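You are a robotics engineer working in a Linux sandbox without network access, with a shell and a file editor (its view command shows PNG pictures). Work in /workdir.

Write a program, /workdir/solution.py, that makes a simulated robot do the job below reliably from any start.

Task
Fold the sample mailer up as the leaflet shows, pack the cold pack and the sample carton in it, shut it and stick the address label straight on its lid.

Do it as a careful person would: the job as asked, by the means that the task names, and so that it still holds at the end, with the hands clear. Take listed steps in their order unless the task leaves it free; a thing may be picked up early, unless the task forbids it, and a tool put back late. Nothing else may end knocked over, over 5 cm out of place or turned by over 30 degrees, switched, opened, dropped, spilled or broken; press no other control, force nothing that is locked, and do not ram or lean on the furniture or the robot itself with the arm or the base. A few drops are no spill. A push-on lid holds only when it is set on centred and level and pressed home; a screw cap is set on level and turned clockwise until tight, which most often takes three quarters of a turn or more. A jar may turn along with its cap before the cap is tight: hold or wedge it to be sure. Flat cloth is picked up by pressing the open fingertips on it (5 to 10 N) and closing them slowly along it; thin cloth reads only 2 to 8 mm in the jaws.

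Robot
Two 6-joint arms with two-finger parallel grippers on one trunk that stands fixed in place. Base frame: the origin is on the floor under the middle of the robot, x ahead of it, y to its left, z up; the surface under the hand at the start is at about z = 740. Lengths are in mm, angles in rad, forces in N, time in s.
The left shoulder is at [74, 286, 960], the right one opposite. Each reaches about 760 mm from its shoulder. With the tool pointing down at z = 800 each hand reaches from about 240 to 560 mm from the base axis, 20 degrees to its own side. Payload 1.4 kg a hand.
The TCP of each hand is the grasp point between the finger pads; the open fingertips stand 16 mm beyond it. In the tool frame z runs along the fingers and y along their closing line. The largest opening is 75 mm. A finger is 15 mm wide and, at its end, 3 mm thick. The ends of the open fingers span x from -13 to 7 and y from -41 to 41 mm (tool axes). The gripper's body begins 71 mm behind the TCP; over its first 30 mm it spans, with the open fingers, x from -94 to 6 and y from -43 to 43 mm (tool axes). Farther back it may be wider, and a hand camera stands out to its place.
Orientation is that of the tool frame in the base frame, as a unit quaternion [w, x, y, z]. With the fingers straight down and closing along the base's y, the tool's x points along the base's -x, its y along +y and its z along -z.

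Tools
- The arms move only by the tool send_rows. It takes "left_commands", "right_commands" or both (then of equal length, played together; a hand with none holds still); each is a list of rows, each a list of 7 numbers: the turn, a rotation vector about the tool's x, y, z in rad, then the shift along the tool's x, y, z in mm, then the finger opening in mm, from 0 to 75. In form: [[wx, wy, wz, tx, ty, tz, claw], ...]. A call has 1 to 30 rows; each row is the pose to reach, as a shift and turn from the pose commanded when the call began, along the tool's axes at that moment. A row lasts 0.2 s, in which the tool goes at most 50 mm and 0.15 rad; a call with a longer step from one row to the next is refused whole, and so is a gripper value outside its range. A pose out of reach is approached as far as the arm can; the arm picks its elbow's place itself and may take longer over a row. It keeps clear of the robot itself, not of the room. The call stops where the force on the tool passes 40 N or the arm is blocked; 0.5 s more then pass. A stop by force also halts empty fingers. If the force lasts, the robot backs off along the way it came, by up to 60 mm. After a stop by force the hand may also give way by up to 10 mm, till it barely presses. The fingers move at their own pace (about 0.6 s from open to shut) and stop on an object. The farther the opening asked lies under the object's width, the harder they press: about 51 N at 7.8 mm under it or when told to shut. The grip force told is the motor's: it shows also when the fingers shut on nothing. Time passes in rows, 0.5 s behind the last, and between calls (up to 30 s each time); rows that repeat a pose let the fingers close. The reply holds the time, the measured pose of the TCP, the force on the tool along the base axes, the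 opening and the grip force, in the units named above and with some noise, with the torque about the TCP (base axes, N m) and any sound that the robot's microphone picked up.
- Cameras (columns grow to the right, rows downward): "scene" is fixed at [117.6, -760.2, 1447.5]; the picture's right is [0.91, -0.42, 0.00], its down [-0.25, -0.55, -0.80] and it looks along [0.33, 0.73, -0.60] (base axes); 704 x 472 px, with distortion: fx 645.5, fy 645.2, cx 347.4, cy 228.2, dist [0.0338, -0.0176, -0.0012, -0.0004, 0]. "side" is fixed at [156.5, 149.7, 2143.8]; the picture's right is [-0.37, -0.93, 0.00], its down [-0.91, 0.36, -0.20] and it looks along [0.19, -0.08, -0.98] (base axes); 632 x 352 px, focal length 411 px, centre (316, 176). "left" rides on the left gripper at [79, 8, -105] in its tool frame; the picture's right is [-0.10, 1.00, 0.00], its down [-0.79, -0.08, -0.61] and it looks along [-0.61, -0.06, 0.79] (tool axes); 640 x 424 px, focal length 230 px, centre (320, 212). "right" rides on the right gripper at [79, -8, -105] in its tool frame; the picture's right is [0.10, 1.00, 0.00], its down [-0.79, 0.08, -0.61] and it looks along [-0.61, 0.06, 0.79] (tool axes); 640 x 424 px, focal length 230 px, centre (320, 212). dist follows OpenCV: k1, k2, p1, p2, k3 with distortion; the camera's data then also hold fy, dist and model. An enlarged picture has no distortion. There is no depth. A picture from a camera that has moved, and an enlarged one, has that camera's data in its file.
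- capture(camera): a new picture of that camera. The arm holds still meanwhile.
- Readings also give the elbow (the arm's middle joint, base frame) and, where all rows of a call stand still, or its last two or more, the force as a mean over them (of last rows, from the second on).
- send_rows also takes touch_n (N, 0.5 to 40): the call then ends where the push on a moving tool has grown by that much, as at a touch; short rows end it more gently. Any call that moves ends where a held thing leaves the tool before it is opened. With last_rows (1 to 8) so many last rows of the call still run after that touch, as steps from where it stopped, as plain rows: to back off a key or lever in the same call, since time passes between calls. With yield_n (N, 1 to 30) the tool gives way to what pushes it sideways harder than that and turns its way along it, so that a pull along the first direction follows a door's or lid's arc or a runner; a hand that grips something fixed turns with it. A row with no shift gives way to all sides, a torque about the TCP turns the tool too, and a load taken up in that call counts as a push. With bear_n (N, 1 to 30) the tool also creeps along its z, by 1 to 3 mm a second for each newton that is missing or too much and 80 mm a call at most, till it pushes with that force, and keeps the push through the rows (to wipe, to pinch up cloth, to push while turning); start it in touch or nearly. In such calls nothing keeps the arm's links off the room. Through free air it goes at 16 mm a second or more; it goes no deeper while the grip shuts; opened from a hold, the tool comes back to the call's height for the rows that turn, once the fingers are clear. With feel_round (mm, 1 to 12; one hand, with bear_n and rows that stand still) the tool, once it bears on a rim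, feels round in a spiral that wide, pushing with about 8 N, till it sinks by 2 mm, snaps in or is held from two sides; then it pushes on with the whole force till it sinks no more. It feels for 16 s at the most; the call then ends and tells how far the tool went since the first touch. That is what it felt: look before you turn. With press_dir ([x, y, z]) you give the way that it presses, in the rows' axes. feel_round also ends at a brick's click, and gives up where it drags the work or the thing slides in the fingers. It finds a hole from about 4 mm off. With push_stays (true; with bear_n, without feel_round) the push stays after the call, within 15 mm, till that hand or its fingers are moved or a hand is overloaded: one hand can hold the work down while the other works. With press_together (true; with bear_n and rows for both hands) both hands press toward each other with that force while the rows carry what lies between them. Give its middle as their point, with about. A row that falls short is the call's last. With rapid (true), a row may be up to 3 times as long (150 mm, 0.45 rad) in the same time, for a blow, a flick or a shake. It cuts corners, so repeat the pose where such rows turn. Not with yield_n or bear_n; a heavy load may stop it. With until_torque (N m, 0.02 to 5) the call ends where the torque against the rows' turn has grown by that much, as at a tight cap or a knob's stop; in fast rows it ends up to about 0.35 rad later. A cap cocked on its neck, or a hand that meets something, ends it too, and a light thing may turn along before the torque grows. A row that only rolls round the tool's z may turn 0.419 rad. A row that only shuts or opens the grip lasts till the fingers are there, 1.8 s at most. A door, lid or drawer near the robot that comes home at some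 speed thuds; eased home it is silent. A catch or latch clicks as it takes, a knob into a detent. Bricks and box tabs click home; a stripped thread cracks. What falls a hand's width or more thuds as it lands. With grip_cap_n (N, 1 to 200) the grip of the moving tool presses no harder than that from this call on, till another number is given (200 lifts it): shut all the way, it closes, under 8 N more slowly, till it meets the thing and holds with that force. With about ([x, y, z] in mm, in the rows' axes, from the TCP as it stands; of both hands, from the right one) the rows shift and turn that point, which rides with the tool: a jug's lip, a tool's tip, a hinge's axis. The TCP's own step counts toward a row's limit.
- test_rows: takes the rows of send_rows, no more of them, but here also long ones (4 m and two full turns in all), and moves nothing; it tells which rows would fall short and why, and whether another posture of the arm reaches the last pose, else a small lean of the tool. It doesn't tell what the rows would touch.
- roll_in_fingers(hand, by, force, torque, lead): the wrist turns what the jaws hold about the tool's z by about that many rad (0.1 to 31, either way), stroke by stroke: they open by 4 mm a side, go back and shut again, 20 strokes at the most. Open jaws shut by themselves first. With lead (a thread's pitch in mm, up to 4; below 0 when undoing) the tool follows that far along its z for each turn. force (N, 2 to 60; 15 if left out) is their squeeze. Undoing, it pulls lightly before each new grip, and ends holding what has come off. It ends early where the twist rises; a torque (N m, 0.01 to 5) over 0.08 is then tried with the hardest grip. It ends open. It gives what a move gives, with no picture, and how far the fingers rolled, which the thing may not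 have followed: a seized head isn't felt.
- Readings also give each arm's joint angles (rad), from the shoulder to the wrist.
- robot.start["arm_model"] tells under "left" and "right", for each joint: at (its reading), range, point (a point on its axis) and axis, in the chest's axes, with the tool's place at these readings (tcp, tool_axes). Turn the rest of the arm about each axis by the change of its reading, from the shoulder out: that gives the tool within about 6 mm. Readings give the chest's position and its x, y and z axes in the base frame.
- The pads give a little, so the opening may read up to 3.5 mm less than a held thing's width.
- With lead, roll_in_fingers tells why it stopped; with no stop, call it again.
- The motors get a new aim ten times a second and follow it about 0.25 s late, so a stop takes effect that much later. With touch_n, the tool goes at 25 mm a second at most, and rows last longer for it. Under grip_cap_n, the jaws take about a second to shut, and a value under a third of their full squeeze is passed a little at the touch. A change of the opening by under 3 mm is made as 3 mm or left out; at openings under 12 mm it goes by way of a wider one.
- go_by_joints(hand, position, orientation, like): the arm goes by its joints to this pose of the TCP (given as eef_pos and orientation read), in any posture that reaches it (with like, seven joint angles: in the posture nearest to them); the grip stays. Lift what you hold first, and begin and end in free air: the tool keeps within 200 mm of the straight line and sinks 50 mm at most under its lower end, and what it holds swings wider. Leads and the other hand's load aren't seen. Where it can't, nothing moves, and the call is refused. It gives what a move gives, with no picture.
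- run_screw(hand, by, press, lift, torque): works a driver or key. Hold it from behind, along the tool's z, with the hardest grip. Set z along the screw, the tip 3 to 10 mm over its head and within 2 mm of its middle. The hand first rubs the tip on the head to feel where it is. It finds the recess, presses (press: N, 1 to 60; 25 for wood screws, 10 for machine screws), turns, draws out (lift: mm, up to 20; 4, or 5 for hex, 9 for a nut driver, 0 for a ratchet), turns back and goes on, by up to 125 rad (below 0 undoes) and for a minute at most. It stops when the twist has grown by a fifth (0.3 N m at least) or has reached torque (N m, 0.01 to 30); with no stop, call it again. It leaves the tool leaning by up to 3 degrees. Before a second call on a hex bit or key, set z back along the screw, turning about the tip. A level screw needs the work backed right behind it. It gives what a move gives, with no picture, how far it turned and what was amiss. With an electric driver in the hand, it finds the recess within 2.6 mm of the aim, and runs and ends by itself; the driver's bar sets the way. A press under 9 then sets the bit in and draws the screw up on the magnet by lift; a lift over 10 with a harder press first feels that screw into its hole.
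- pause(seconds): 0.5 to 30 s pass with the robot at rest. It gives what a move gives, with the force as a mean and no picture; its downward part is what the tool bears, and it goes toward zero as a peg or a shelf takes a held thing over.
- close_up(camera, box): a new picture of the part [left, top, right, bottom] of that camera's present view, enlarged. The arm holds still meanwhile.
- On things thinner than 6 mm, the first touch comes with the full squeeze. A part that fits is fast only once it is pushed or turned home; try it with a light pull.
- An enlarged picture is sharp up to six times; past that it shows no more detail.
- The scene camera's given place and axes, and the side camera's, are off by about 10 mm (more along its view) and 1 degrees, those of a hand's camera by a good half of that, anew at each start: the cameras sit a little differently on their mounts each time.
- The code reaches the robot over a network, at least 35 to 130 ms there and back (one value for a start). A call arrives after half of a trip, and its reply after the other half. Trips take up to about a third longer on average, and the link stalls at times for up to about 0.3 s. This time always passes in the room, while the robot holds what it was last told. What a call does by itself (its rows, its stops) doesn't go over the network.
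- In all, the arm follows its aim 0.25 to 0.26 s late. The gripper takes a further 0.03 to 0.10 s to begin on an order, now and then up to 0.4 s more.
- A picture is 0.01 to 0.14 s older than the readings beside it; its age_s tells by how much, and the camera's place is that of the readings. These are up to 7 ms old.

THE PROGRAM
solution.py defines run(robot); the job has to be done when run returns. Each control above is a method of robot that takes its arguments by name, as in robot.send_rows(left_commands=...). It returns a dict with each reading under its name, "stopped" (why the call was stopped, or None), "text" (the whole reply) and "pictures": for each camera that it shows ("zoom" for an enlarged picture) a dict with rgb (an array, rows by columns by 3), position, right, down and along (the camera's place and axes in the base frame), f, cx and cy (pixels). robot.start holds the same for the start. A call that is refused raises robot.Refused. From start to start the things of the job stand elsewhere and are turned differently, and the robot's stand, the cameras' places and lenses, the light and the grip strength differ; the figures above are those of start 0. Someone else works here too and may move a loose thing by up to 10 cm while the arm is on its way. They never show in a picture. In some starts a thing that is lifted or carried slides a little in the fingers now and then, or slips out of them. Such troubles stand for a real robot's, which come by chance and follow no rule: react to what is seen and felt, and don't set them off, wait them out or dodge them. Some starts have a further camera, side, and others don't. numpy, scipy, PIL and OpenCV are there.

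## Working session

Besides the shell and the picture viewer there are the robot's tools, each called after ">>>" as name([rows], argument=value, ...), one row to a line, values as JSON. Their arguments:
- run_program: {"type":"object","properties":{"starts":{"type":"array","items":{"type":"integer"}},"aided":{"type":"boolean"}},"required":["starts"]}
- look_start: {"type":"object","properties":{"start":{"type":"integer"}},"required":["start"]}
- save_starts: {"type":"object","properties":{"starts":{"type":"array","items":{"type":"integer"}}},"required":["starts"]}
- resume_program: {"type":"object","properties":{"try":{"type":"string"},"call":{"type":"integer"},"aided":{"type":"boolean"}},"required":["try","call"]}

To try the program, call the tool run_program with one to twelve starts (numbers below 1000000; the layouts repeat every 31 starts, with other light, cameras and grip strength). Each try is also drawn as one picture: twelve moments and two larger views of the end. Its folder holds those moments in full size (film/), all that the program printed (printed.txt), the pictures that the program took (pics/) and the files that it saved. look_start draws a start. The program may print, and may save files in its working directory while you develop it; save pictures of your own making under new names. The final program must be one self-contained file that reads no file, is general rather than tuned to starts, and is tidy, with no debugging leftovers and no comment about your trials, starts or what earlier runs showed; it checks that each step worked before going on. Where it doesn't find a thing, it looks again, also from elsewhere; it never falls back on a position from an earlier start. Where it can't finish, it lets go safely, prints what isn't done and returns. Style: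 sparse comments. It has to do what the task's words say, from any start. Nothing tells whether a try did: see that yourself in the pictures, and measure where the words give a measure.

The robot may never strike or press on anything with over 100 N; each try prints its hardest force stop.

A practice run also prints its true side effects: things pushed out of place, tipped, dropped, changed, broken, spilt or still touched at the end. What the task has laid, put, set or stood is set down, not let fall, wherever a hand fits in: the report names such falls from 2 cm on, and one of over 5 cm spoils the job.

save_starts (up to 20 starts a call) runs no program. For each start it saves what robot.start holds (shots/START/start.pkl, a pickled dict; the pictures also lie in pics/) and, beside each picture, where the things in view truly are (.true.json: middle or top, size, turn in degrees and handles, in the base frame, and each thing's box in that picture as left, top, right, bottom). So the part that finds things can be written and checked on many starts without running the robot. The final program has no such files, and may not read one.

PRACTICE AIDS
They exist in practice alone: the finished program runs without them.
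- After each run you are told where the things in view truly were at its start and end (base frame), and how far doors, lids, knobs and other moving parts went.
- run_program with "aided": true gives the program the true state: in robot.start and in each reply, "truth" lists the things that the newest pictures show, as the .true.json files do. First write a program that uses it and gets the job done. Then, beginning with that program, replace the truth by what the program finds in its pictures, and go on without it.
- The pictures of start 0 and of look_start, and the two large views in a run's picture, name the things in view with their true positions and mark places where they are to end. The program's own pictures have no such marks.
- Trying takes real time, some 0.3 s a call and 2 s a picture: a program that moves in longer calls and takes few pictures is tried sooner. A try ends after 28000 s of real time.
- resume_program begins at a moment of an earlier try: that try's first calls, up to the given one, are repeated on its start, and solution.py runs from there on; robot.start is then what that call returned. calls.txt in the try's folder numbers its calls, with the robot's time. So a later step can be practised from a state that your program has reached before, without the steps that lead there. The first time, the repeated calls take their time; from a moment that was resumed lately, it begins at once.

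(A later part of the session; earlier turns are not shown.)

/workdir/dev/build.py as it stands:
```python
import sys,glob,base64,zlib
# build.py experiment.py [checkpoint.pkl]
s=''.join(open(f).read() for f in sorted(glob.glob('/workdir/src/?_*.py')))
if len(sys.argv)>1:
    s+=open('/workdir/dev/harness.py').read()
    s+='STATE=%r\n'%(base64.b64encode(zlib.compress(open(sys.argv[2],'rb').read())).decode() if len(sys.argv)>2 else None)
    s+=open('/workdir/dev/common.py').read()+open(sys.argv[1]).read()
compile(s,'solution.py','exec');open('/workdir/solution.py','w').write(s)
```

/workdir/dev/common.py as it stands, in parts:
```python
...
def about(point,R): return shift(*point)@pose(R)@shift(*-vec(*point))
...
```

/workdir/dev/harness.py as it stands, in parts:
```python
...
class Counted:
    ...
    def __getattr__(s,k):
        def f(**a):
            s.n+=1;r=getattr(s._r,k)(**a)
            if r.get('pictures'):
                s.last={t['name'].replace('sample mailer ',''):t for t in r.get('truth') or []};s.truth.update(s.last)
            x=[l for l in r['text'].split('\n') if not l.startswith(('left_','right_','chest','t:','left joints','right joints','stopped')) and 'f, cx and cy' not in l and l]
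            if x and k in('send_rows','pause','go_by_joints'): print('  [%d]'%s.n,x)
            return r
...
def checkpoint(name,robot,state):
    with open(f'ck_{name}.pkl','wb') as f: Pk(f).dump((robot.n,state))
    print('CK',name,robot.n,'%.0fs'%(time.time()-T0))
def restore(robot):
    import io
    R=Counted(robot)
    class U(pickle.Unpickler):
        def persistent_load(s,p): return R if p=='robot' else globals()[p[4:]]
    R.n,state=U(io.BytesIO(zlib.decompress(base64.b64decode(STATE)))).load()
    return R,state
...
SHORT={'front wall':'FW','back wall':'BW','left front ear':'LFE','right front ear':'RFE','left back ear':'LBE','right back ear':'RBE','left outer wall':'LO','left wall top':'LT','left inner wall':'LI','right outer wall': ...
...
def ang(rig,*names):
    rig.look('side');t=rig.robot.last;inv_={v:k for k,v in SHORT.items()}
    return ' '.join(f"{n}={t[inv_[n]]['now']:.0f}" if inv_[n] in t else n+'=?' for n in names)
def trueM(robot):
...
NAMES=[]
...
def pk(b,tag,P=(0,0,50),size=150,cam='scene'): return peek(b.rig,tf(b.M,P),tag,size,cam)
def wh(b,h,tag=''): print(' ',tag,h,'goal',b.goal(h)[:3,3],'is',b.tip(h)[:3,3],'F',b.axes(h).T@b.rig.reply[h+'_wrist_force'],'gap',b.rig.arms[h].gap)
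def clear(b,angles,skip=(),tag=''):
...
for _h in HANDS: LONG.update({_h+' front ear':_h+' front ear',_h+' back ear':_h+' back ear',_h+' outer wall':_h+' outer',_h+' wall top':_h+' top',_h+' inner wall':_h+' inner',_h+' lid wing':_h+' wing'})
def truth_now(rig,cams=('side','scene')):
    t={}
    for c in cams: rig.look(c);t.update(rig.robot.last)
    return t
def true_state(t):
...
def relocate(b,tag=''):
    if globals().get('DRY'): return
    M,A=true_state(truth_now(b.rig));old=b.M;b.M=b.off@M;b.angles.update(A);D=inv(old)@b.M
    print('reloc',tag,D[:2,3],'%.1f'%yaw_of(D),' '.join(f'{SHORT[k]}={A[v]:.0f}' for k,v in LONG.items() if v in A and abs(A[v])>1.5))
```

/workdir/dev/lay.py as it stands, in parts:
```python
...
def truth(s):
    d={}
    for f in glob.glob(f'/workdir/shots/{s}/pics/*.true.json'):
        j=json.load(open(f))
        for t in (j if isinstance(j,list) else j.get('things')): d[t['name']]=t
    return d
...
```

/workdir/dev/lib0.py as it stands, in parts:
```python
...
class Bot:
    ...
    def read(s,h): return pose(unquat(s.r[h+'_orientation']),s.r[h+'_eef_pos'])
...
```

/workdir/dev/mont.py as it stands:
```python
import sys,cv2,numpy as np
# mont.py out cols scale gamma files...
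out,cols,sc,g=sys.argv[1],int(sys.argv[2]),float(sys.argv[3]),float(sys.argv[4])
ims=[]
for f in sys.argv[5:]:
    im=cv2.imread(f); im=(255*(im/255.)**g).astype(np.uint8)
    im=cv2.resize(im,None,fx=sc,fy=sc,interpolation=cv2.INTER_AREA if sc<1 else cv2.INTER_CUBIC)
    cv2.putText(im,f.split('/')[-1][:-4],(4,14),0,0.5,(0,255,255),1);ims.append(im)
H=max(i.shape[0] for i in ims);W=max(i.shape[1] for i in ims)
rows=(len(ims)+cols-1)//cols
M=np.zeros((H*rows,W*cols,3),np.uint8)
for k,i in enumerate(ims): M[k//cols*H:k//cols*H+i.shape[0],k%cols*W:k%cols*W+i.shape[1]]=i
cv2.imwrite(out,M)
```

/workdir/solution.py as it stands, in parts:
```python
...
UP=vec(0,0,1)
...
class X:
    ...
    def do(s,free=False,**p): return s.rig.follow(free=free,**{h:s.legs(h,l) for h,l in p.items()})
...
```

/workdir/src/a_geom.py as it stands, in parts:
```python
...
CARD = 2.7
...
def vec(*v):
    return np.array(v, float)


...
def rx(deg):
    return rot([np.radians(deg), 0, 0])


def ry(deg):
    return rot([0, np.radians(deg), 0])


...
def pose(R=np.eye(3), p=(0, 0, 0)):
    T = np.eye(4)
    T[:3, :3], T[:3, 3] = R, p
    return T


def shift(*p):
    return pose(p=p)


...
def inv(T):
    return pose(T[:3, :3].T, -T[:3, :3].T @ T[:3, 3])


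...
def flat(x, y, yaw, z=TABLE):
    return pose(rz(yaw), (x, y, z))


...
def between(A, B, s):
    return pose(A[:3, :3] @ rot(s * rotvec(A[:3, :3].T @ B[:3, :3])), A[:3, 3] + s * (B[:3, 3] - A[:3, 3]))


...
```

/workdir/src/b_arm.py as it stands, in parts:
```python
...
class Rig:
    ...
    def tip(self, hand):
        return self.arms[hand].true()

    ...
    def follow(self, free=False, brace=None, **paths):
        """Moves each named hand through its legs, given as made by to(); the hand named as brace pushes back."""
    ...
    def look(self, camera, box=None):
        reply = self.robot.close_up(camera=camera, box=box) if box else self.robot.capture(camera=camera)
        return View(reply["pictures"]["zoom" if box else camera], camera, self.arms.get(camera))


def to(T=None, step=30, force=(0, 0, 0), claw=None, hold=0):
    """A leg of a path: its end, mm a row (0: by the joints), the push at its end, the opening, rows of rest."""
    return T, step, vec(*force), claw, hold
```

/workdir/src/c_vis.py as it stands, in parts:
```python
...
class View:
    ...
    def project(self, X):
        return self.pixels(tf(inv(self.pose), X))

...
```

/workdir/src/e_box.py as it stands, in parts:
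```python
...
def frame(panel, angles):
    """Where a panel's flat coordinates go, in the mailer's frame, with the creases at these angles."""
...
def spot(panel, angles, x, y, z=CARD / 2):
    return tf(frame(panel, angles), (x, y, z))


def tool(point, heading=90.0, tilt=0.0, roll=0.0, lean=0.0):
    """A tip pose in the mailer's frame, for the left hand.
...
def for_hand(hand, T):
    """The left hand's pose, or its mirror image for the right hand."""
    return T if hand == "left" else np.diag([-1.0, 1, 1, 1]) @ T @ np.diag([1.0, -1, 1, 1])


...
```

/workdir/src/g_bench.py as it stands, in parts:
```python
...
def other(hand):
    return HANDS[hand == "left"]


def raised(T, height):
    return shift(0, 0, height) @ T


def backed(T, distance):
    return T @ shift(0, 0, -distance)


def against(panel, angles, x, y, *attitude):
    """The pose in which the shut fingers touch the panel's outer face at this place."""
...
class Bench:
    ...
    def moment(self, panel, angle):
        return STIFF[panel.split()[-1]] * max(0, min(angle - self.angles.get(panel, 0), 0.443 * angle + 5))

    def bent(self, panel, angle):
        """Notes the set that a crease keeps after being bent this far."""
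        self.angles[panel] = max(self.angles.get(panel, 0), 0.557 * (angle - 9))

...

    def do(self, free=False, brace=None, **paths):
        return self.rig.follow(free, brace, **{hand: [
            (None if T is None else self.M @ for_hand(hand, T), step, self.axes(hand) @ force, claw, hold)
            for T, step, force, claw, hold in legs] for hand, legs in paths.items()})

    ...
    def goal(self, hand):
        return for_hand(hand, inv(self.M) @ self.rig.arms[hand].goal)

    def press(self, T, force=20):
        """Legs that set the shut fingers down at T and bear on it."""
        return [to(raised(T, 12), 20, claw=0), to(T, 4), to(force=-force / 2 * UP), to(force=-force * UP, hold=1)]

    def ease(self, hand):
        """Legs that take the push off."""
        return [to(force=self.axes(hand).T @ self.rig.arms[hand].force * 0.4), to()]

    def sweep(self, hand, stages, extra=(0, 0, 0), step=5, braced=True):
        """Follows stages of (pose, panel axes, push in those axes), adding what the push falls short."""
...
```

View /workdir/tmp/a.png

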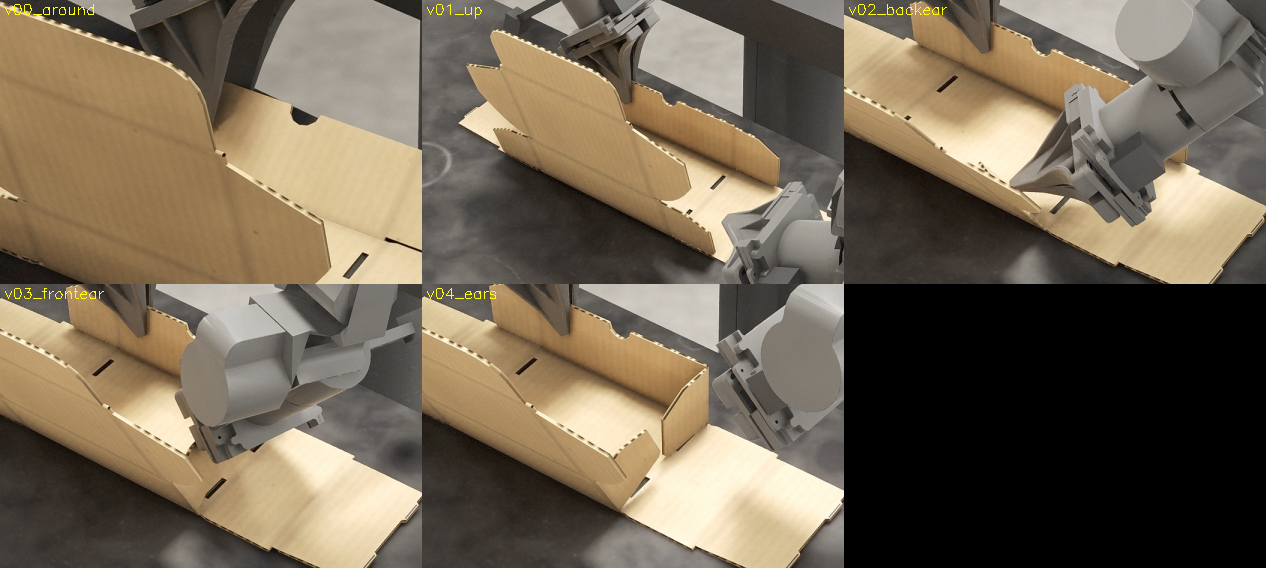

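```bash
cd /workdir; python3 - <<'E'
s=open('dev/harness.py').read()
s=s.replace("""    rig.look('side');t=rig.robot.last;inv_={v:k for k,v in SHORT.items()}
""","""    inv_={v:k for k,v in SHORT.items()};t=truth_now(rig,need=[inv_[n] for n in names])
""")
s=s.replace("""def truth_now(rig,cams=('side','scene')):
    t={}
    for c in cams: rig.look(c);t.update(rig.robot.last)
    return t""","""def truth_now(rig,need=('sample mailer','back wall')):
    t={}
    for c in ('side','scene'):
        if c in rig.fixed: rig.look(c);t.update(rig.robot.last)
        if all(n in t for n in need): return t
    for n in need:
        if n not in t and n in rig.robot.truth or n in('back wall','lid') and n not in t:
            m=rig.robot.truth.get(n) or rig.robot.truth['sample mailer'];v=rig.fixed['scene'];u=v.project(vec(*m['centre'])+(0 if n in rig.robot.truth else vec(70,0,40)))
            rig.look('scene',[int(u[0]-15),int(u[1]-10),int(u[0]+15),int(u[1]+10)]);t.update(rig.robot.last)
    return t""")
open('dev/harness.py','w').write(s)
E
cat >> dev/common.py <<'E'
def tip_side(b,hand,end=45):
    """the holder presses the far side wall against the table"""
    G=b.goal(hand);R=lambda k:about((88.2,0,0),ry(k))@G
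    b.do(**{hand:[to(force=(0,0,-4)),to(R(end),12,(0,0,-3),hold=2)]});pk(b,'tipped');wh(b,hand)
    b.do(**{hand:[to(G,12,(0,0,-3)),to(force=(0,0,-12),hold=1)]})
def roll_in(b,hand,gap=44,y=-12,lean=16):
    def W(t1,t2,tilt,s=25,push=1.0,pull=0.0):
        A={'left outer':t1,'left top':t2/2,'left inner':t2/2};F=frame('left inner',A)
        T=against('left inner',A,-158.1-s,y,0,tilt,90,lean) if t1+t2<190 else tool(spot('left inner',A,-158.1-s,y,0),0,tilt,90,lean)
        d=T[:3,1]*np.sign(T[0,1]);f=push*max(b.moment('top',t2/2)/(s+3),b.moment('outer',t1)/(s+3+63*max(0,np.cos(np.radians(t2))))*(t2<30))
        return shift(*(-gap/2*d))@T,F[:3,:3],(-pull*f,0,f)
    k=b.angles['left outer'];T=W(k-4,0,45,42)[0]
    b.do(free=True,**{hand:[to(shift(-50,0,50)@T,0,claw=gap),to(shift(-35,0,0)@T,12),to(T,8)]});pk(b,'under',(-120,0,40),120)
    b.sweep(hand,[[W(35,6,45,38),W(50,14,45,30)],[W(65,24,44),W(80,40,40)],[W(88,62,34,pull=.2),W(90,90,26,pull=.3)]],step=8);pk(b,'over',(-80,0,50),110);clear(b,{'back':78,'front':90,'left outer':90,'left top':45,'left inner':45})
    checkpoint('over',b.rig.robot,(b.rig,b))
    b.sweep(hand,[[W(90,110,20,28,pull=.2)],[W(90,128,14,32)]],step=6);pk(b,'down',(-80,0,50),110)
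    E=tool((-84.8,y,22),0,0,90,lean)
    b.do(**{hand:[to(between(b.goal(hand),E,.5),3,(0,0,-3),claw=26),to(E,3,(0,0,-2),claw=0,hold=4)]});pk(b,'pinched',(-80,0,50),110);wh(b,hand);clear(b,{'back':82,'front':90})
    b.do(**{hand:[to(claw=30,hold=2),to(backed(E,70),15)]});pk(b,'done',(-80,0,50),110)
E
cat > dev/e24.py <<'E'
def run(robot):
    robot,(rig,b)=restore(robot);NAMES[:]=['BW','LBE'];relocate(b);b.angles['back']=60
    W=lambda k:(against('back',{'back':k},-60,112,0,60,90),frame('back',{'back':k})[:3,:3],(0,0,b.moment('back',k)/53))
    T=W(45)[0]
    b.do(free=True,left=[to(shift(-120,-100,80)@T,0),to(shift(-120,0,10)@T,25),to(T,15)])
    b.sweep('left',[[W(70),W(85)],[W(95)],[W(100)]]);b.do(left=[to(W(70)[0],8),to(T,8),to(shift(-120,0,10)@T,20),to(shift(-160,-80,80)@T,25)]);relocate(b,'rebent')
    NAMES[:]=['BW','LO','LT','LI']
    tip_side(b,'right');b.bent('left outer',45);relocate(b,'tipped');wh(b,'right')
    checkpoint('tipped',robot,(rig,b))
    roll_in(b,'left');relocate(b,'end')
E
python3 dev/build.py dev/e24.py runs/032_start16/ck_ears.pkl && python3 dev/dry.py
```

```text
clear  ['l: left top=27 left outer=27', 'r: front=4 right front ear=4']
clear  ['l: lid=23 left wing=23', 'r: front=4 right front ear=4']
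dry run done; rows 148
```

>>> resume_program(try="032_start16", call=165, aided=true)

```text
start 16: the program ran to its end; ended at 336 s after 39 calls; force stops 1, the hardest at 51 N; side effects: parcel front is still touched; parcel left inner is still touched; picture: runs/033_start16/film.png
truly, at the start (base frame, mm): sample mailer middle [441.0, 112.0, 741.0], turned -89.0 degrees; cold pack middle [543.0, 429.0, 749.0], turned 109.0 degrees; sample mailer inside top [445.0, 112.0, 743.0], turned -89.0 degrees; sample carton middle [361.0, 412.0, 749.0], turned 177.0 degrees; address label middle [485.0, -301.0, 816.0], turned -54.0 degrees; sample mailer right front ear middle [355.0, -1.0, 741.0], turned to -0.0 degrees (shut 90.0, open 0.0); sample mailer left front ear middle [349.0, 221.0, 741.0], turned to -0.0 degrees (shut 90.0, open 0.0); sample mailer left inner wall middle [437.0, 301.0, 741.0], turned to 0.0 degrees (shut 90.0, open 0.0); sample mailer left wall top middle [437.0, 267.0, 741.0], turned to 0.0 degrees (shut 90.0, open 0.0); sample mailer left outer wall middle [438.0, 232.0, 741.0], turned to -0.0 degrees (shut 90.0, open 0.0); sample mailer front wall middle [351.0, 110.0, 741.0], turned to 0.0 degrees (shut 90.0, open 0.0); sample mailer right wall top middle [445.0, -43.0, 741.0], turned to 0.0 degrees (shut 90.0, open 0.0); sample mailer right outer wall middle [444.0, -8.0, 741.0], turned to -0.0 degrees (shut 90.0, open 0.0); sample mailer right inner wall middle [446.0, -77.0, 741.0], turned to 0.0 degrees (shut 90.0, open 0.0); sample mailer left back ear middle [528.0, 225.0, 741.0], turned to 0.0 degrees (shut 90.0, open 0.0); sample mailer right back ear middle [533.0, 3.0, 741.0], turned to 0.0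 degrees (shut 90.0, open 0.0)
truly, at the end (base frame, mm): sample mailer middle [383.0, 23.0, 742.0], turned -88.0 degrees; cold pack middle [543.0, 429.0, 749.0], turned 109.0 degrees; sample mailer inside top [387.0, 23.0, 743.0], turned -88.0 degrees; sample carton middle [361.0, 412.0, 749.0], turned 177.0 degrees; address label middle [485.0, -301.0, 816.0], turned -54.0 degrees; sample mailer left inner wall middle [380.0, 121.0, 812.0], turned to 64.6 degrees (shut 90.0, open 0.0); sample mailer right front ear middle [328.0, -90.0, 772.0], turned to 0.3 degrees (shut 90.0, open 0.0); sample mailer front wall middle [324.0, 21.0, 773.0], turned to 89.7 degrees (shut 90.0, open 0.0); sample mailer left wall top middle [379.0, 149.0, 795.0], turned to 35.8 degrees (shut 90.0, open 0.0); sample mailer left front ear middle [348.0, 107.0, 772.0], turned to 89.7 degrees (shut 90.0, open 0.0); sample mailer left outer wall middle [380.0, 130.0, 767.0], turned to 53.0 degrees (shut 90.0, open 0.0); sample mailer right outer wall middle [387.0, -97.0, 742.0], turned to 0.3 degrees (shut 90.0, open 0.0); sample mailer left back ear middle [419.0, 110.0, 776.0], turned to 86.0 degrees (shut 90.0, open 0.0); sample mailer left lid wing middle [459.0, 125.0, 861.0], turned to 1.0 degrees (shut 90.0, open 0.0); sample mailer right wall top middle [388.0, -132.0, 742.0], turned to 0.5 degrees (shut 90.0, open 0.0); sample mailer right back ear middle [452.0, -86.0, 771.0], turned to -1.2 degrees (shut 90.0, open 0.0)
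truly, parts that move: sample mailer right front ear turns from 90 (shut) to 0 (open) degrees: -0 at the start, -0 to 0.3 on the way, 0.3 at the end; sample mailer left front ear turns from 90 (shut) to 0 (open) degrees: -0 at the start, -0 to 172 on the way, 89.7 at the end; sample mailer left inner wall turns from 90 (shut) to 0 (open) degrees: 0 at the start, 0 to 115.8 on the way, 64.6 at the end; sample mailer left wall top turns from 90 (shut) to 0 (open) degrees: 0 at the start, 0 to 69 on the way, 35.8 at the end; sample mailer left outer wall turns from 90 (shut) to 0 (open) degrees: -0 at the start, -0 to 90.6 on the way, 53 at the end; sample mailer front wall turns from 90 (shut) to 0 (open) degrees: 0 at the start, 0 to 92.3 on the way, 89.7 at the end; sample mailer right wall top turns from 90 (shut) to 0 (open) degrees: 0 at the start, 0 to 0.5 on the way, 0.5 at the end; sample mailer right outer wall turns from 90 (shut) to 0 (open) degrees: -0 at the start, -0 to 0.4 on the way, 0.3 at the end
reloc  [0. 0.] 0.0 FW=90 LFE=94 LBE=86
  at [-60.  73.  53.] lag [-1.  3. -5.] F [0.  0.  2.6] BW=92 LBE=86
  at [-60.  63.  55.] lag [-0. -0.  3.] F [-0.1  0.3  3.1] BW=92 LBE=86
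  at [-60.  58.  55.] lag [0. 1. 5.] F [-0.2  0.3  4. ] BW=92 LBE=86
reloc rebent [1.  0.3] -0.5 FW=90 BW=81 LFE=94
tipped ([384.0, 63.0, 800.0], -92.0, 42) FW=88 BW=80 RFE=0 LBE=85 RBE=-1 LT=1 LI=1 RO=0 RT=0 LID=0 LW=1
   right goal [ -0.7 -53.7 125.7] is [ 20.4 -52.  120.6] F [-2.1 -1.8  1.5] gap 2.0
reloc tipped [0.  9.8] -0.7 FW=90 BW=79 LFE=94
   right goal [-64.2 -62.8  26. ] is [-58.4 -59.9  29.2] F [ 1.4 -0.9 18. ] gap 2.0
CK tipped 181 127s
under ([385.0, 22.0, 742.0], -89.0, 0) FW=90 BW=79 LFE=94 RFE=0 RBE=-1 LO=17 LT=1 LI=1 RO=0 RT=0 RI=-0
  [184] ['stops so far: 1, the hardest at 51 N']
stopped: stopped in row 3 (left hand): the force on the tool passed its limit at 51 N (the readings are from after the stop); the commanded pose is now the measured one
  at [-249.  -10.   16.] lag [0. 0. 0.] F [0. 0. 1.] BW=79 LO=17 LT=1 LI=1
  [186] ['stops so far: 1, the hardest at 51 N']
  at [-106.  -12.   80.] lag [-2.  0. -0.] F [0.  0.  1.7] BW=? LO=89 LT=5 LI=4
  [190] ['stops so far: 1, the hardest at 51 N']
  at [-78. -12.  64.] lag [-5. -1. -1.] F [-1.2 -0.   3. ] BW=79 LO=91 LT=66 LI=12
over ([384.0, 22.0, 742.0], -88.0, 0) FW=90 BW=79 LFE=95 RFE=0 LBE=96 LO=91 LT=66 LI=12 RO=0 RT=0 LW=1
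CK over 192 154s
  [193] ['stops so far: 1, the hardest at 51 N']
  at [-77. -12.  53.] lag [-6. -1. -1.] F [-0.7  0.   3.3] BW=79 LO=91 LT=69 LI=38
  [195] ['stops so far: 1, the hardest at 51 N']
  at [-77. -12.  44.] lag [-0. -2. -2.] F [-1.1 -0.   3.7] BW=79 LO=90 LT=64 LI=66
down ([384.0, 22.0, 741.0], -88.0, 0) FW=90 BW=79 LFE=95 RFE=0 LBE=94 LO=90 LT=64 LI=67 RO=0 RT=0 LW=1
  [198] ['stops so far: 1, the hardest at 51 N']
pinched ([384.0, 23.0, 741.0], -88.0, 0) FW=90 BW=81 LFE=90 RFE=0 LBE=90 LO=90 LT=63 LI=116 RO=0 RT=0 LW=1
   left goal [-84.8 -12.   22. ] is [-84.4 -10.7  34.5] F [-1.5 -2.8 13.1] gap 8.6
  [200] ['stops so far: 1, the hardest at 51 N']
done ([383.0, 23.0, 742.0], -88.0, 0) FW=90 LFE=90 RFE=0 LBE=86 RBE=-1 LO=53 LT=36 LI=64 RO=0 RT=0 LW=1
reloc end [-0.7 -1.5] 1.0 FW=90 LFE=90 LBE=86 LO=53 LT=36 LI=65
```

```bash
cd /workdir; python3 dev/mont.py tmp/a.png 3 0.6 0.7 runs/033_start16/v0*.jpg; sed -n 178,186p runs/033_start16/calls.txt | cut -c1-200
```

```text
178 311.9 s send_rows
179 312.1 s close_up
180 315.5 s send_rows
181 315.6 s capture
182 319.6 s send_rows
183 319.7 s close_up
184 320.9 s send_rows
185 321.0 s capture
186 325.8 s send_rows
```

View /workdir/tmp/a.png

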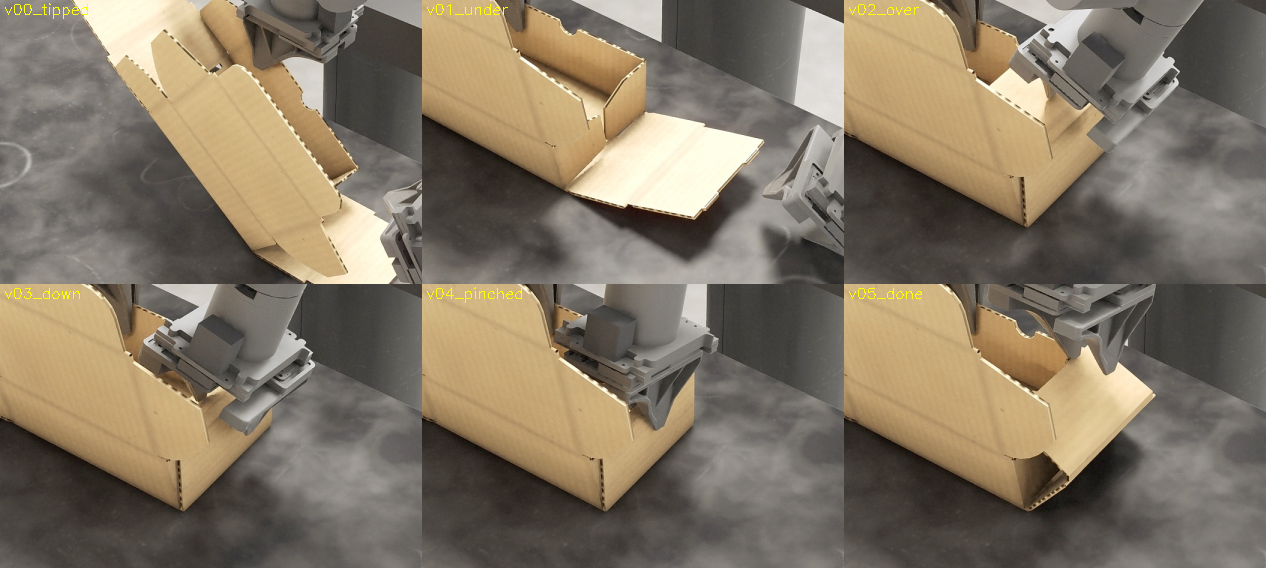

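```bash
cd /workdir; python3 - <<'E'
s=open('src/g_bench.py').read()
s=s.replace("""    def do(self, free=False, brace=None, **paths):
        return self.rig.follow(free, brace, **{hand: [""","""    def do(self, free=False, brace=None, options=None, **paths):
        return self.rig.follow(free, brace, options=options or {}, **{hand: [""")
open('src/g_bench.py','w').write(s)
s=open('dev/harness.py').read()
s=s.replace("'stopped')) and","'stopped','stops so far')) and")
open('dev/harness.py','w').write(s)
E
cat > dev/e25.py <<'E'
def run(robot):
    robot,(rig,b)=restore(robot);NAMES[:]=['BW','LO','LT','LI'];hand='left';y=-12;lean=16;gap=44
    def W(t1,t2,tilt,s=25,push=1.0,pull=0.0):
        A={'left outer':t1,'left top':t2/2,'left inner':t2/2};F=frame('left inner',A)
        T=tool(spot('left inner',A,-158.1-s,y,0),0,tilt,90,lean)
        d=T[:3,1]*np.sign(T[0,1]);f=push*b.moment('top',t2/2)/(s+3)
        return shift(*(-gap/2*d))@T,F[:3,:3],(-pull*f,0,f)
    b.sweep(hand,[[W(90,110,20,28,pull=.2),W(90,128,14,32)]],step=6)
    checkpoint('down',robot,(rig,b))
    E=tool((-84.8,y,26),0,0,90,lean)
    b.do(options={'grip_cap_n':9},left=[to(between(b.goal(hand),E,.5),3,(0,0,-3),claw=26),to(E,3,(0,0,-4),claw=0,hold=8)]);wh(b,hand,ang(rig,*NAMES))
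    for f in (8,14,20):
        b.do(left=[to(force=(0,0,-f),hold=4)]);wh(b,hand,ang(rig,*NAMES))
    pk(b,'9N',(-80,0,40),60)
    for g in (15,25):
        b.do(options={'grip_cap_n':g},left=[to(force=(0,0,-20),hold=6)]);wh(b,hand,ang(rig,*NAMES))
    b.do(left=[to(force=(0,0,-8)),to(),to(claw=30,hold=2),to(backed(E,70),15)]);pk(b,'done',(-80,0,50),110)
E
python3 dev/build.py dev/e25.py runs/033_start16/ck_over.pkl && python3 dev/dry.py
```

```text
dry run done; rows 64
```

>>> resume_program(try="033_start16", call=192, aided=true)

```text
start 16: the program ran to its end; ended at 348 s after 17 calls; force stops 1, the hardest at 51 N; side effects: parcel front is still touched; picture: runs/034_start16/film.png
truly, at the start (base frame, mm): sample mailer middle [441.0, 112.0, 741.0], turned -89.0 degrees; cold pack middle [543.0, 429.0, 749.0], turned 109.0 degrees; sample mailer inside top [445.0, 112.0, 743.0], turned -89.0 degrees; sample carton middle [361.0, 412.0, 749.0], turned 177.0 degrees; address label middle [485.0, -301.0, 816.0], turned -54.0 degrees; sample mailer right front ear middle [355.0, -1.0, 741.0], turned to -0.0 degrees (shut 90.0, open 0.0); sample mailer left front ear middle [349.0, 221.0, 741.0], turned to -0.0 degrees (shut 90.0, open 0.0); sample mailer left inner wall middle [437.0, 301.0, 741.0], turned to 0.0 degrees (shut 90.0, open 0.0); sample mailer left wall top middle [437.0, 267.0, 741.0], turned to 0.0 degrees (shut 90.0, open 0.0); sample mailer left outer wall middle [438.0, 232.0, 741.0], turned to -0.0 degrees (shut 90.0, open 0.0); sample mailer front wall middle [351.0, 110.0, 741.0], turned to 0.0 degrees (shut 90.0, open 0.0); sample mailer right wall top middle [445.0, -43.0, 741.0], turned to 0.0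 degrees (shut 90.0, open 0.0); sample mailer right outer wall middle [444.0, -8.0, 741.0], turned to -0.0 degrees (shut 90.0, open 0.0); sample mailer right inner wall middle [446.0, -77.0, 741.0], turned to 0.0 degrees (shut 90.0, open 0.0); sample mailer left back ear middle [528.0, 225.0, 741.0], turned to 0.0 degrees (shut 90.0, open 0.0); sample mailer right back ear middle [533.0, 3.0, 741.0], turned to 0.0 degrees (shut 90.0, open 0.0)
truly, at the end (base frame, mm): sample mailer middle [384.0, 22.0, 742.0], turned -88.0 degrees; cold pack middle [543.0, 429.0, 749.0], turned 109.0 degrees; sample mailer inside top [388.0, 23.0, 743.0], turned -88.0 degrees; sample carton middle [361.0, 412.0, 749.0], turned 177.0 degrees; address label middle [485.0, -301.0, 816.0], turned -54.0 degrees; sample mailer right front ear middle [328.0, -90.0, 772.0], turned to 0.3 degrees (shut 90.0, open 0.0); sample mailer left inner wall middle [380.0, 122.0, 811.0], turned to 69.9 degrees (shut 90.0, open 0.0); sample mailer front wall middle [324.0, 21.0, 773.0], turned to 89.6 degrees (shut 90.0, open 0.0); sample mailer left wall top middle [380.0, 150.0, 794.0], turned to 33.4 degrees (shut 90.0, open 0.0); sample mailer left front ear middle [348.0, 107.0, 772.0], turned to 89.6 degrees (shut 90.0, open 0.0); sample mailer right outer wall middle [387.0, -97.0, 742.0], turned to 0.4 degrees (shut 90.0, open 0.0); sample mailer left outer wall middle [380.0, 130.0, 766.0], turned to 51.7 degrees (shut 90.0, open 0.0); sample mailer left back ear middle [419.0, 110.0, 775.0], turned to 86.0 degrees (shut 90.0, open 0.0); sample mailer left lid wing middle [458.0, 125.0, 861.0], turned to 1.0 degrees (shut 90.0, open 0.0); sample mailer right wall top middle [388.0, -132.0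, 742.0], turned to 0.5 degrees (shut 90.0, open 0.0); sample mailer right back ear middle [451.0, -87.0, 771.0], turned to -1.2 degrees (shut 90.0, open 0.0)
truly, parts that move: sample mailer right front ear turns from 90 (shut) to 0 (open) degrees: -0 at the start, -0 to 0.3 on the way, 0.3 at the end; sample mailer left front ear turns from 90 (shut) to 0 (open) degrees: -0 at the start, -0 to 94.7 on the way, 89.6 at the end; sample mailer left inner wall turns from 90 (shut) to 0 (open) degrees: 0 at the start, 0 to 119.7 on the way, 69.9 at the end; sample mailer left wall top turns from 90 (shut) to 0 (open) degrees: 0 at the start, 0 to 65.8 on the way, 33.4 at the end; sample mailer left outer wall turns from 90 (shut) to 0 (open) degrees: -0 at the start, -0 to 90.6 on the way, 51.7 at the end; sample mailer front wall turns from 90 (shut) to 0 (open) degrees: 0 at the start, 0 to 92.3 on the way, 89.6 at the end; sample mailer right wall top turns from 90 (shut) to 0 (open) degrees: 0 at the start, 0 to 0.5 on the way, 0.5 at the end; sample mailer right outer wall turns from 90 (shut) to 0 (open) degrees: -0 at the start, -0 to 0.4 on the way, 0.4 at the end
  at [-77. -12.  44.] lag [-2. -2. -2.] F [0.  0.  3.3] BW=79 LO=90 LT=63 LI=68
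CK down 194 69s
  BW=81 LO=90 LT=57 LI=112 left goal [-84.8 -12.   26. ] is [-81.8 -10.4  30.9] F [-1.4 -2.6  9.6] gap 14.8
  BW=81 LO=90 LT=60 LI=120 left goal [-84.8 -12.   26. ] is [-84.8 -11.6  23.6] F [-0.6  0.5  8.2] gap 9.0
  BW=82 LO=90 LT=60 LI=119 left goal [-84.8 -12.   26. ] is [-85.2 -12.2  23.2] F [ 1.2  1.2 12.3] gap 9.0
  BW=82 LO=90 LT=61 LI=118 left goal [-84.8 -12.   26. ] is [-86.4 -13.5  20.1] F [ 0.6  0.2 18.5] gap 9.0
9N ([384.0, 22.0, 741.0], -88.0, 0) FW=90 BW=82 LFE=90 RFE=0 LBE=90 LO=90 LT=61 LI=118 RO=0 RT=0 LW=1
  BW=82 LO=90 LT=62 LI=118 left goal [-84.8 -12.   26. ] is [-86.1 -13.   19.2] F [ 0.   1.1 17.3] gap 9.0
  BW=82 LO=90 LT=62 LI=118 left goal [-84.8 -12.   26. ] is [-85.8 -13.5  18.8] F [ 0.   1.2 19.6] gap 8.6
done ([384.0, 22.0, 742.0], -88.0, 0) FW=90 LFE=90 RFE=0 LBE=86 RBE=-1 LO=52 LT=33 LI=70 RO=0 RT=0 LW=1
```

```bash
cd /workdir; cat > dev/common.py <<'E'
def about(point,R): return shift(*point)@pose(R)@shift(*-vec(*point))
def hinged(y,k): return about((0,y,0),rx(k))
def hold(b,hand,H,force):
    g=b.goal(hand)
    if g[2,3]<30: b.do(**{hand:b.ease(hand)+[to(raised(g,25),12)]})
    b.do(free=True,**{hand:[to(raised(H,45),0,claw=0)]});b.do(**{hand:b.press(H,force)})
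def lift_ear(b,hand,wall,end=36):
    ear='left %s ear'%wall;y=84*(1 if wall=='back' else -1)
    P=lambda k,out=0,up=0:raised(tool(spot(ear,{ear:k},-140.4-out,y,0),0,8,90),up)
    F=lambda k:6*frame(ear,{ear:k})[:3,0];D=-2.5*UP
    b.do(free=True,**{hand:[to(P(0,16,90),0,claw=0),to(P(0,16,15),20),to(P(0,16,-1),5),to(force=D)]})
    b.do(brace=other(hand),**{hand:[to(P(0,2,-1),4,D+(2.5,0,0)),to(force=D+(4.5,0,0)),to(force=F(0)+D/2,hold=1),to(force=F(0))]+[to(P(k,2),3,F(k)) for k in np.linspace(9,end,4)]})
    wh(b,hand,'walk '+ang(b.rig,*NAMES))
    b.do(brace=other(hand),**{hand:[to(P(end,8),8),to(P(end,22),10),to(P(end/2,28),20)]});print('  rest',ang(b.rig,*NAMES))
def sweep_back(b,end=158):
    rig=b.rig;A=lambda k:{'back':k};Rk=lambda k:frame('back',A(k))[:3,:3]
    def W(k,py,e,t=0):
        f=(b.moment('back',k)+35*np.cos(np.radians(k))+16*max(0,k-136))/(py-59)
        return (against('back' if py<122 else 'lid',A(k),-55,py,5,90-e,90),Rk(k),(0,-t*f,f))
    S=lambda px,z:tool((px,122,z),5,63,90)
    b.do(free=True,left=[to(S(-175,30),20,claw=0),to(S(-150,4),10),to(S(-115,4),8)])
    b.do(left=[to(S(-85,4),6,(1,0,.3)),to(S(-60,7),5,(1.5,0,1))]);wh(b,'left',ang(rig,*NAMES))
    e=b.sweep('left',[[W(35,122,26)],[W(45,122,25),W(55,122,25,.1)],[W(68,120,25,.2),W(80,120,25,.3)],[W(92,118,25,.3),W(104,116,25,.3)],[W(114,114,25,.4),W(124,114,27,.4)],[W(129,114,28,.5)]]);wh(b,'right');clear(b,{'back':136,'front':35})
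    H=b.goal('right')
    b.do(right=[to(force=(0,0,-8)),to(),to(raised(H,8),8),to(tool((-130,-35,14),18,52,-60),25),to(tool((-200,-40,50),40,40,-60),25),to(tool((-220,-20,120),70,20,-40),30)])
    e=b.sweep('left',[[W(k,114,el,t)] for k,el,t in((138,31,.6),(146,34,.5),(end-4,36,.4),(end,37,.35),(end,37,.35))],e,braced=False);pk(b,'flat')
    b.bent('back',end)
    b.do(left=[to(T,10,R@F) for T,R,F in[W(k,114,el,t) for k,el,t in((142,33,.4),(125,28,.35),(108,25,.3),(92,25,0))]]+[to(W(65,114,25)[0],10),to(shift(-120,0,0)@W(65,114,25)[0],20),to(shift(-140,0,80)@W(65,114,25)[0],30,hold=2)])
def take_front(b,hand):
    k=b.angles['front'];P=tool((-52,-59,26),0,36,0);Q=lambda k:hinged(-59,90-k)@P
    A=pose(Q(68)[:3,:3],spot('front',{'front':k},-52,-59-29,CARD));A=A@shift(0,18*np.sign(-A[1,1]),0)
    b.do(free=True,**{hand:[to(backed(A,80),0,claw=38),to(backed(A,40),15),to(A,8)]})
    b.do(**{hand:[to(Q(68),4,(0,0,-4),claw=0,hold=4),to(Q(91),4,(0,0,-6),hold=2)]});relocate(b,'up')
def centre(b,hand,goal):
    rig=b.rig;T=for_hand(hand,inv(b.M)@goal@inv(b.M)@pose(rig.arms[hand].goal[:3,:3],rig.tip(hand)[:3,3]))
    b.do(**{hand:[to(force=(0,0,-1)),to(T,6,(0,0,-1)),to(force=(0,0,-12),hold=1)]});b.M=goal;relocate(b,'centred');wh(b,hand)
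def fold_ear(b,hand,wall,end=168):
    ear='left %s ear'%wall;s=1 if wall=='back' else -1
    walls={w:b.angles[w] for w in('front','back')}
    def W(k):
        A={**walls,ear:k};att=(np.interp(k,(0,90,165),(0,30,45)),55,75) if s>0 else (np.interp(k,(0,90,165),(-10,10,-8)),42,80)
        y=np.interp(k,(90,140),(72,66)) if s>0 else -76
        return against(ear,A,-127,y,*att),frame(ear,A)[:3,:3],(0.2*b.moment('ear',k)/42,0,b.moment('ear',k)/42)
    T=W(-22+min(0,b.angles.get(ear,0)))[0]
    b.do(free=True,**{hand:[to(raised(backed(T,60),30),0,claw=0),to(backed(T,40),20),to(T,10)]})
    b.sweep(hand,[[W(0),W(20),W(40)],[W(60),W(80),W(100)],[W(120),W(140)],[W(155),W(end)]],step=8);pk(b,wall+'ear',(-60,0,40),110);clear(b,{**walls,ear:end},skip=(ear,))
    b.do(brace=other(hand),**{hand:[to(W(k)[0],12,W(k)[1]@W(k)[2]*f) for k,f in((145,.4),(120,.2),(95,0),(70,0))]+[to(raised(backed(W(70)[0],50),30),20)]})
def tip_side(b,hand,end=45):
    """the holder presses the far side wall against the table"""
    G=b.goal(hand);R=lambda k:about((88.2,0,0),ry(k))@G
    b.do(**{hand:[to(force=(0,0,-4))]+[to(R(k),12,(0,0,-3)) for k in(end/2,end)]+[to(force=(0,0,-3),hold=1),to(R(end/2),12,(0,0,-3)),to(G,12,(0,0,-3)),to(force=(0,0,-12),hold=1)]})
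def roll_in(b,hand,y=-12,lean=16):
    def W(t1,t2,tilt,gap,s=25,pull=0.0):
        A={'left outer':t1,'left top':t2/2,'left inner':t2/2};F=frame('left inner',A)
        T=against('left inner',A,-158.1-s,y,0,tilt,90,lean) if t1+t2<190 else tool(spot('left inner',A,-158.1-s,y,0),0,tilt,90,lean)
        d=T[:3,1]*np.sign(T[0,1]);f=max(b.moment('top',t2/2)/(s+3),b.moment('outer',t1)/(s+3+63*max(0,np.cos(np.radians(t2))))*(t2<30))
        return shift(*(-gap/2*d))@T,F[:3,:3],(-pull*f,0,f)
    k=b.angles['left outer'];T=tool((-205,y,8),0,45,90,lean)
    b.do(free=True,**{hand:[to(shift(-50,0,50)@T,0,claw=0),to(shift(-25,0,0)@T,12),to(T,8)]})
    b.sweep(hand,[[W(35,6,45,0,40),W(50,14,45,0,30)],[W(65,24,44,0),W(80,40,40,0)]],step=8)
    T,R,F=W(80,40,40,44);b.do(**{hand:[to(between(b.goal(hand),T,(i+1)/4),8,R@F,claw=11*(i+1)) for i in range(4)]})
    b.sweep(hand,[[W(88,62,34,44,pull=.2),W(90,90,26,44,pull=.3)],[W(90,110,20,44,28,pull=.2),W(90,128,14,44,32)]],step=7)
    checkpoint('down',b.rig.robot,(b.rig,b))
    E=tool((-84.8,y,26),0,0,90,lean)
    b.do(options={'grip_cap_n':10},**{hand:[to(between(b.goal(hand),E,.5),3,(0,0,-3),claw=26),to(E,3,(0,0,-4),claw=0,hold=8)]});wh(b,hand,ang(b.rig,*NAMES))
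    b.do(**{hand:[to(force=(0,0,-10),hold=4)]});wh(b,hand,ang(b.rig,*NAMES))
    b.do(options={'grip_cap_n':25},**{hand:[to(force=(0,0,-14),hold=6)]});wh(b,hand,ang(b.rig,*NAMES))
    b.do(options={'grip_cap_n':200},**{hand:[to(force=(0,0,-6)),to(),to(claw=30,hold=2),to(backed(E,70),15)]});pk(b,'done',(-80,0,50),110)
E
cat > dev/e26.py <<'E'
def run(robot):
    robot,(rig,b)=restore(robot);NAMES[:]=['BW','LBE','RBE'];b.angles['back']=19
    sweep_back(b);b.angles['back']=88;relocate(b,'free');checkpoint('bw',robot,(rig,b))
    take_front(b,'right');centre(b,'right',flat(385,20,-90));b.angles['front']=90
    checkpoint('held',robot,(rig,b));NAMES[:]=['BW','LBE']
    fold_ear(b,'left','back');relocate(b,'be');NAMES[:]=['BW','LFE']
    fold_ear(b,'left','front',164);relocate(b,'fe');checkpoint('ears',robot,(rig,b))
    NAMES[:]=['BW','LO','LT','LI']
    tip_side(b,'right');b.bent('left outer',45);relocate(b,'tipped');wh(b,'right')
    checkpoint('tipped',robot,(rig,b))
    roll_in(b,'left');relocate(b,'end');checkpoint('left',robot,(rig,b))
E
python3 dev/build.py dev/e26.py runs/031_start16/ck_lever.pkl && python3 dev/dry.py
```

```text
clear  ['l: left wing=13 back=13', 'r: tuck=1 right front ear=1']
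clear  ['l: left wing=5 left front ear=11', 'r: front=1 right front ear=1']
clear  ['l: left wing=1 lid=4', 'r: front=1 right front ear=1']
dry run done; rows 368
```

```bash
cd /workdir; sed -i 's/(-10,10,-8)),42,80)/(-10,15,6)),45,85)/' dev/common.py; python3 dev/build.py dev/e26.py runs/031_start16/ck_lever.pkl && python3 dev/dry.py
```

```text
clear  ['l: left wing=13 back=13', 'r: tuck=1 right front ear=1']
clear  ['l: left wing=5 left front ear=11', 'r: front=1 right front ear=1']
clear  ['l: front=9 left wing=14', 'r: front=1 right front ear=1']
dry run done; rows 369
```

>>> resume_program(try="031_start16", call=86, aided=true)

```text
start 16: the program ran to its end; ended at 297 s after 104 calls; force stops 1, the hardest at 50 N; side effects: parcel front is still touched; parcel left inner is still touched; picture: runs/035_start16/film.png
truly, at the start (base frame, mm): sample mailer middle [441.0, 112.0, 741.0], turned -89.0 degrees; cold pack middle [543.0, 429.0, 749.0], turned 109.0 degrees; sample mailer inside top [445.0, 112.0, 743.0], turned -89.0 degrees; sample carton middle [361.0, 412.0, 749.0], turned 177.0 degrees; address label middle [485.0, -301.0, 816.0], turned -54.0 degrees; sample mailer right front ear middle [355.0, -1.0, 741.0], turned to -0.0 degrees (shut 90.0, open 0.0); sample mailer left front ear middle [349.0, 221.0, 741.0], turned to -0.0 degrees (shut 90.0, open 0.0); sample mailer left inner wall middle [437.0, 301.0, 741.0], turned to 0.0 degrees (shut 90.0, open 0.0); sample mailer left wall top middle [437.0, 267.0, 741.0], turned to 0.0 degrees (shut 90.0, open 0.0); sample mailer left outer wall middle [438.0, 232.0, 741.0], turned to -0.0 degrees (shut 90.0, open 0.0); sample mailer front wall middle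 [351.0, 110.0, 741.0], turned to 0.0 degrees (shut 90.0, open 0.0); sample mailer right wall top middle [445.0, -43.0, 741.0], turned to 0.0 degrees (shut 90.0, open 0.0); sample mailer right outer wall middle [444.0, -8.0, 741.0], turned to -0.0 degrees (shut 90.0, open 0.0); sample mailer right inner wall middle [446.0, -77.0, 741.0], turned to 0.0 degrees (shut 90.0, open 0.0); sample mailer left back ear middle [528.0, 225.0, 741.0], turned to 0.0 degrees (shut 90.0, open 0.0); sample mailer right back ear middle [533.0, 3.0, 741.0], turned to 0.0 degrees (shut 90.0, open 0.0)
truly, at the end (base frame, mm): sample mailer middle [377.0, 22.0, 741.0], turned -90.0 degrees; cold pack middle [543.0, 429.0, 749.0], turned 109.0 degrees; sample mailer inside top [381.0, 22.0, 743.0], turned -90.0 degrees; sample carton middle [361.0, 412.0, 749.0], turned 177.0 degrees; address label middle [485.0, -301.0, 816.0], turned -54.0 degrees; sample mailer left wall top middle [377.0, 107.0, 807.0], turned to 39.6 degrees (shut 90.0, open 0.0); sample mailer left inner wall middle [377.0, 74.0, 809.0], turned to 50.9 degrees (shut 90.0, open 0.0); sample mailer right front ear middle [318.0, -89.0, 772.0], turned to 0.3 degrees (shut 90.0, open 0.0); sample mailer left outer wall middle [377.0, 110.0, 773.0], turned to 91.0 degrees (shut 90.0, open 0.0); sample mailer left front ear middle [342.0, 97.0, 772.0], turned to 111.9 degrees (shut 90.0, open 0.0); sample mailer left back ear middle [430.0, 100.0, 781.0], turned to 104.9 degrees (shut 90.0, open 0.0); sample mailer front wall middle [318.0, 22.0, 773.0], turned to 90.0 degrees (shut 90.0, open 0.0); sample mailer right outer wall middle [377.0, -98.0, 742.0], turned to 0.8 degrees (shut 90.0, open 0.0); sample mailer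 right wall top middle [377.0, -133.0, 742.0], turned to 0.6 degrees (shut 90.0, open 0.0); sample mailer back wall middle [453.0, 22.0, 768.0], turned to 58.1 degrees (shut 90.0, open 0.0); sample mailer right inner wall middle [377.0, -167.0, 743.0], turned to -0.0 degrees (shut 90.0, open 0.0)
truly, parts that move: sample mailer right front ear turns from 90 (shut) to 0 (open) degrees: -0 at the start, -0 to 0.3 on the way, 0.3 at the end; sample mailer left front ear turns from 90 (shut) to 0 (open) degrees: -0 at the start, -0 to 172 on the way, 111.9 at the end; sample mailer left inner wall turns from 90 (shut) to 0 (open) degrees: 0 at the start, 0 to 66.2 on the way, 50.9 at the end; sample mailer left wall top turns from 90 (shut) to 0 (open) degrees: 0 at the start, 0 to 44.7 on the way, 39.6 at the end; sample mailer left outer wall turns from 90 (shut) to 0 (open) degrees: -0 at the start, -6.7 to 91.6 on the way, 91 at the end; sample mailer front wall turns from 90 (shut) to 0 (open) degrees: 0 at the start, 0 to 90 on the way, 90 at the end; sample mailer right wall top turns from 90 (shut) to 0 (open) degrees: 0 at the start, 0 to 0.7 on the way, 0.6 at the end; sample mailer right outer wall turns from 90 (shut) to 0 (open) degrees: -0 at the start, -0 to 1.8 on the way, 0.8 at the end
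LT=1 LI=1 RO=0 RT=1 RI=-0 LID=0 LW=-0
reloc free [ 22.6 -61.4] 18.1 LBE=8
CK bw 127 77s
stopped: stopped in row 21 (right hand): the arm was blocked (hand on the robot's body); the commanded pose is now the measured one
reloc up [-22.   44.7] 0.9 FW=82 BW=67 LBE=8
reloc centred [-3.8 -7.6] 0.4 FW=89 BW=65 LBE=8
   right goal [-70.1 -62.7  53.1] is [-68.8 -60.7  54.8] F [1.1 0.8 3.3] gap 2.3
CK held 132 100s
  at [-122.   46.   22.] lag [ -2.  12. -11.] F [0.2 0.  0.9] BW=63 LBE=50
  at [-82.  26.  30.] lag [ 13.  -2. -14.] F [-1.4  1.8  1.4] BW=55 LBE=36
  at [-55.  35.  20.] lag [ 11. -12.  -8.] F [-0.3  1.9  1.5] BW=55 LBE=36
  at [-45.  49.  14.] lag [  3. -13. -10.] F [1.3 1.5 1.6] BW=55 LBE=25
backear ([379.0, 25.0, 741.0], -89.0, 0) FW=89 BW=55 LFE=0 RFE=0 LBE=25 LO=0 LT=1 RO=0 RT=1 LID=-0 LW=-0
reloc be [ 0.5 -0. ] 0.0 FW=89 LBE=26
  at [-123.  -39.   19.] lag [-12.  -3.   1.] F [0.2 0.  0.9] BW=? LFE=41
  at [-83. -17.  19.] lag [  8.   5. -11.] F [-1.6 -1.5  1.4] BW=56 LFE=112
  at [-58. -26.  19.] lag [  6.   4. -14.] F [-0.3 -2.   1.5] BW=56 LFE=160
  at [-47. -39.  19.] lag [ 5.  3. -5.] F [ 1.7 -2.   1.5] BW=56 LFE=172
frontear ([380.0, 24.0, 741.0], -90.0, 0) FW=89 BW=56 LFE=172 RFE=0 LBE=26 LO=0 LT=1 LI=1 RO=0 RT=1 RI=-0
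reloc fe [0.8 0.7] -0.5 FW=89 LFE=92 LBE=26
CK ears 162 160s
reloc tipped [ 2.  -2.8] -0.1 FW=90 LFE=91 LBE=36 LO=16
   right goal [-67.4 -59.8  53.1] is [-70.  -59.4  54.5] F [-0.3 -0.4 19.5] gap 2.3
CK tipped 167 177s
  at [-150.  -12.   80.] lag [-6.  3. -1.] F [0. 0. 1.] BW=? LO=48 LT=8 LI=6
  at [-89. -12.  94.] lag [ 5.  1. -6.] F [-1.8 -0.1  1.2] BW=? LO=90 LT=10 LI=8
  at [-78. -12.  64.] lag [4. 2. 4.] F [-0.9  0.   3.1] BW=53 LO=91 LT=45 LI=28
  at [-77. -12.  44.] lag [-12.   2.  19.] F [0.4 0.4 4. ] BW=53 LO=92 LT=29 LI=54
CK down 181 207s
  BW=55 LO=92 LT=25 LI=64 left goal [-84.8 -12.   26. ] is [-70.8 -14.8  63.9] F [-5.9 -6.4 31.5] gap 31.2
  BW=56 LO=91 LT=28 LI=63 left goal [-84.8 -12.   26. ] is [-71.3 -16.   62.5] F [-4.9 -4.9 34.3] gap 31.2
  BW=58 LO=91 LT=27 LI=66 left goal [-84.8 -12.   26. ] is [-75.1 -17.2  60.8] F [-6.2 -5.8 38. ] gap 25.4
stopped: stopped in row 1 (left hand): the force on the tool passed its limit at 50 N (the readings are from after the stop); the commanded pose is now the measured one
done ([377.0, 22.0, 741.0], -90.0, 0) FW=90 BW=58 LFE=113 RFE=0 LBE=105 LO=91 LT=40 LI=51 RO=1 RT=1 RI=-0
reloc end [-0.1  0.2] -0.1 FW=90 BW=58 LFE=112 LBE=105 LO=91 LT=40 LI=51
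CK left 190 226s
```

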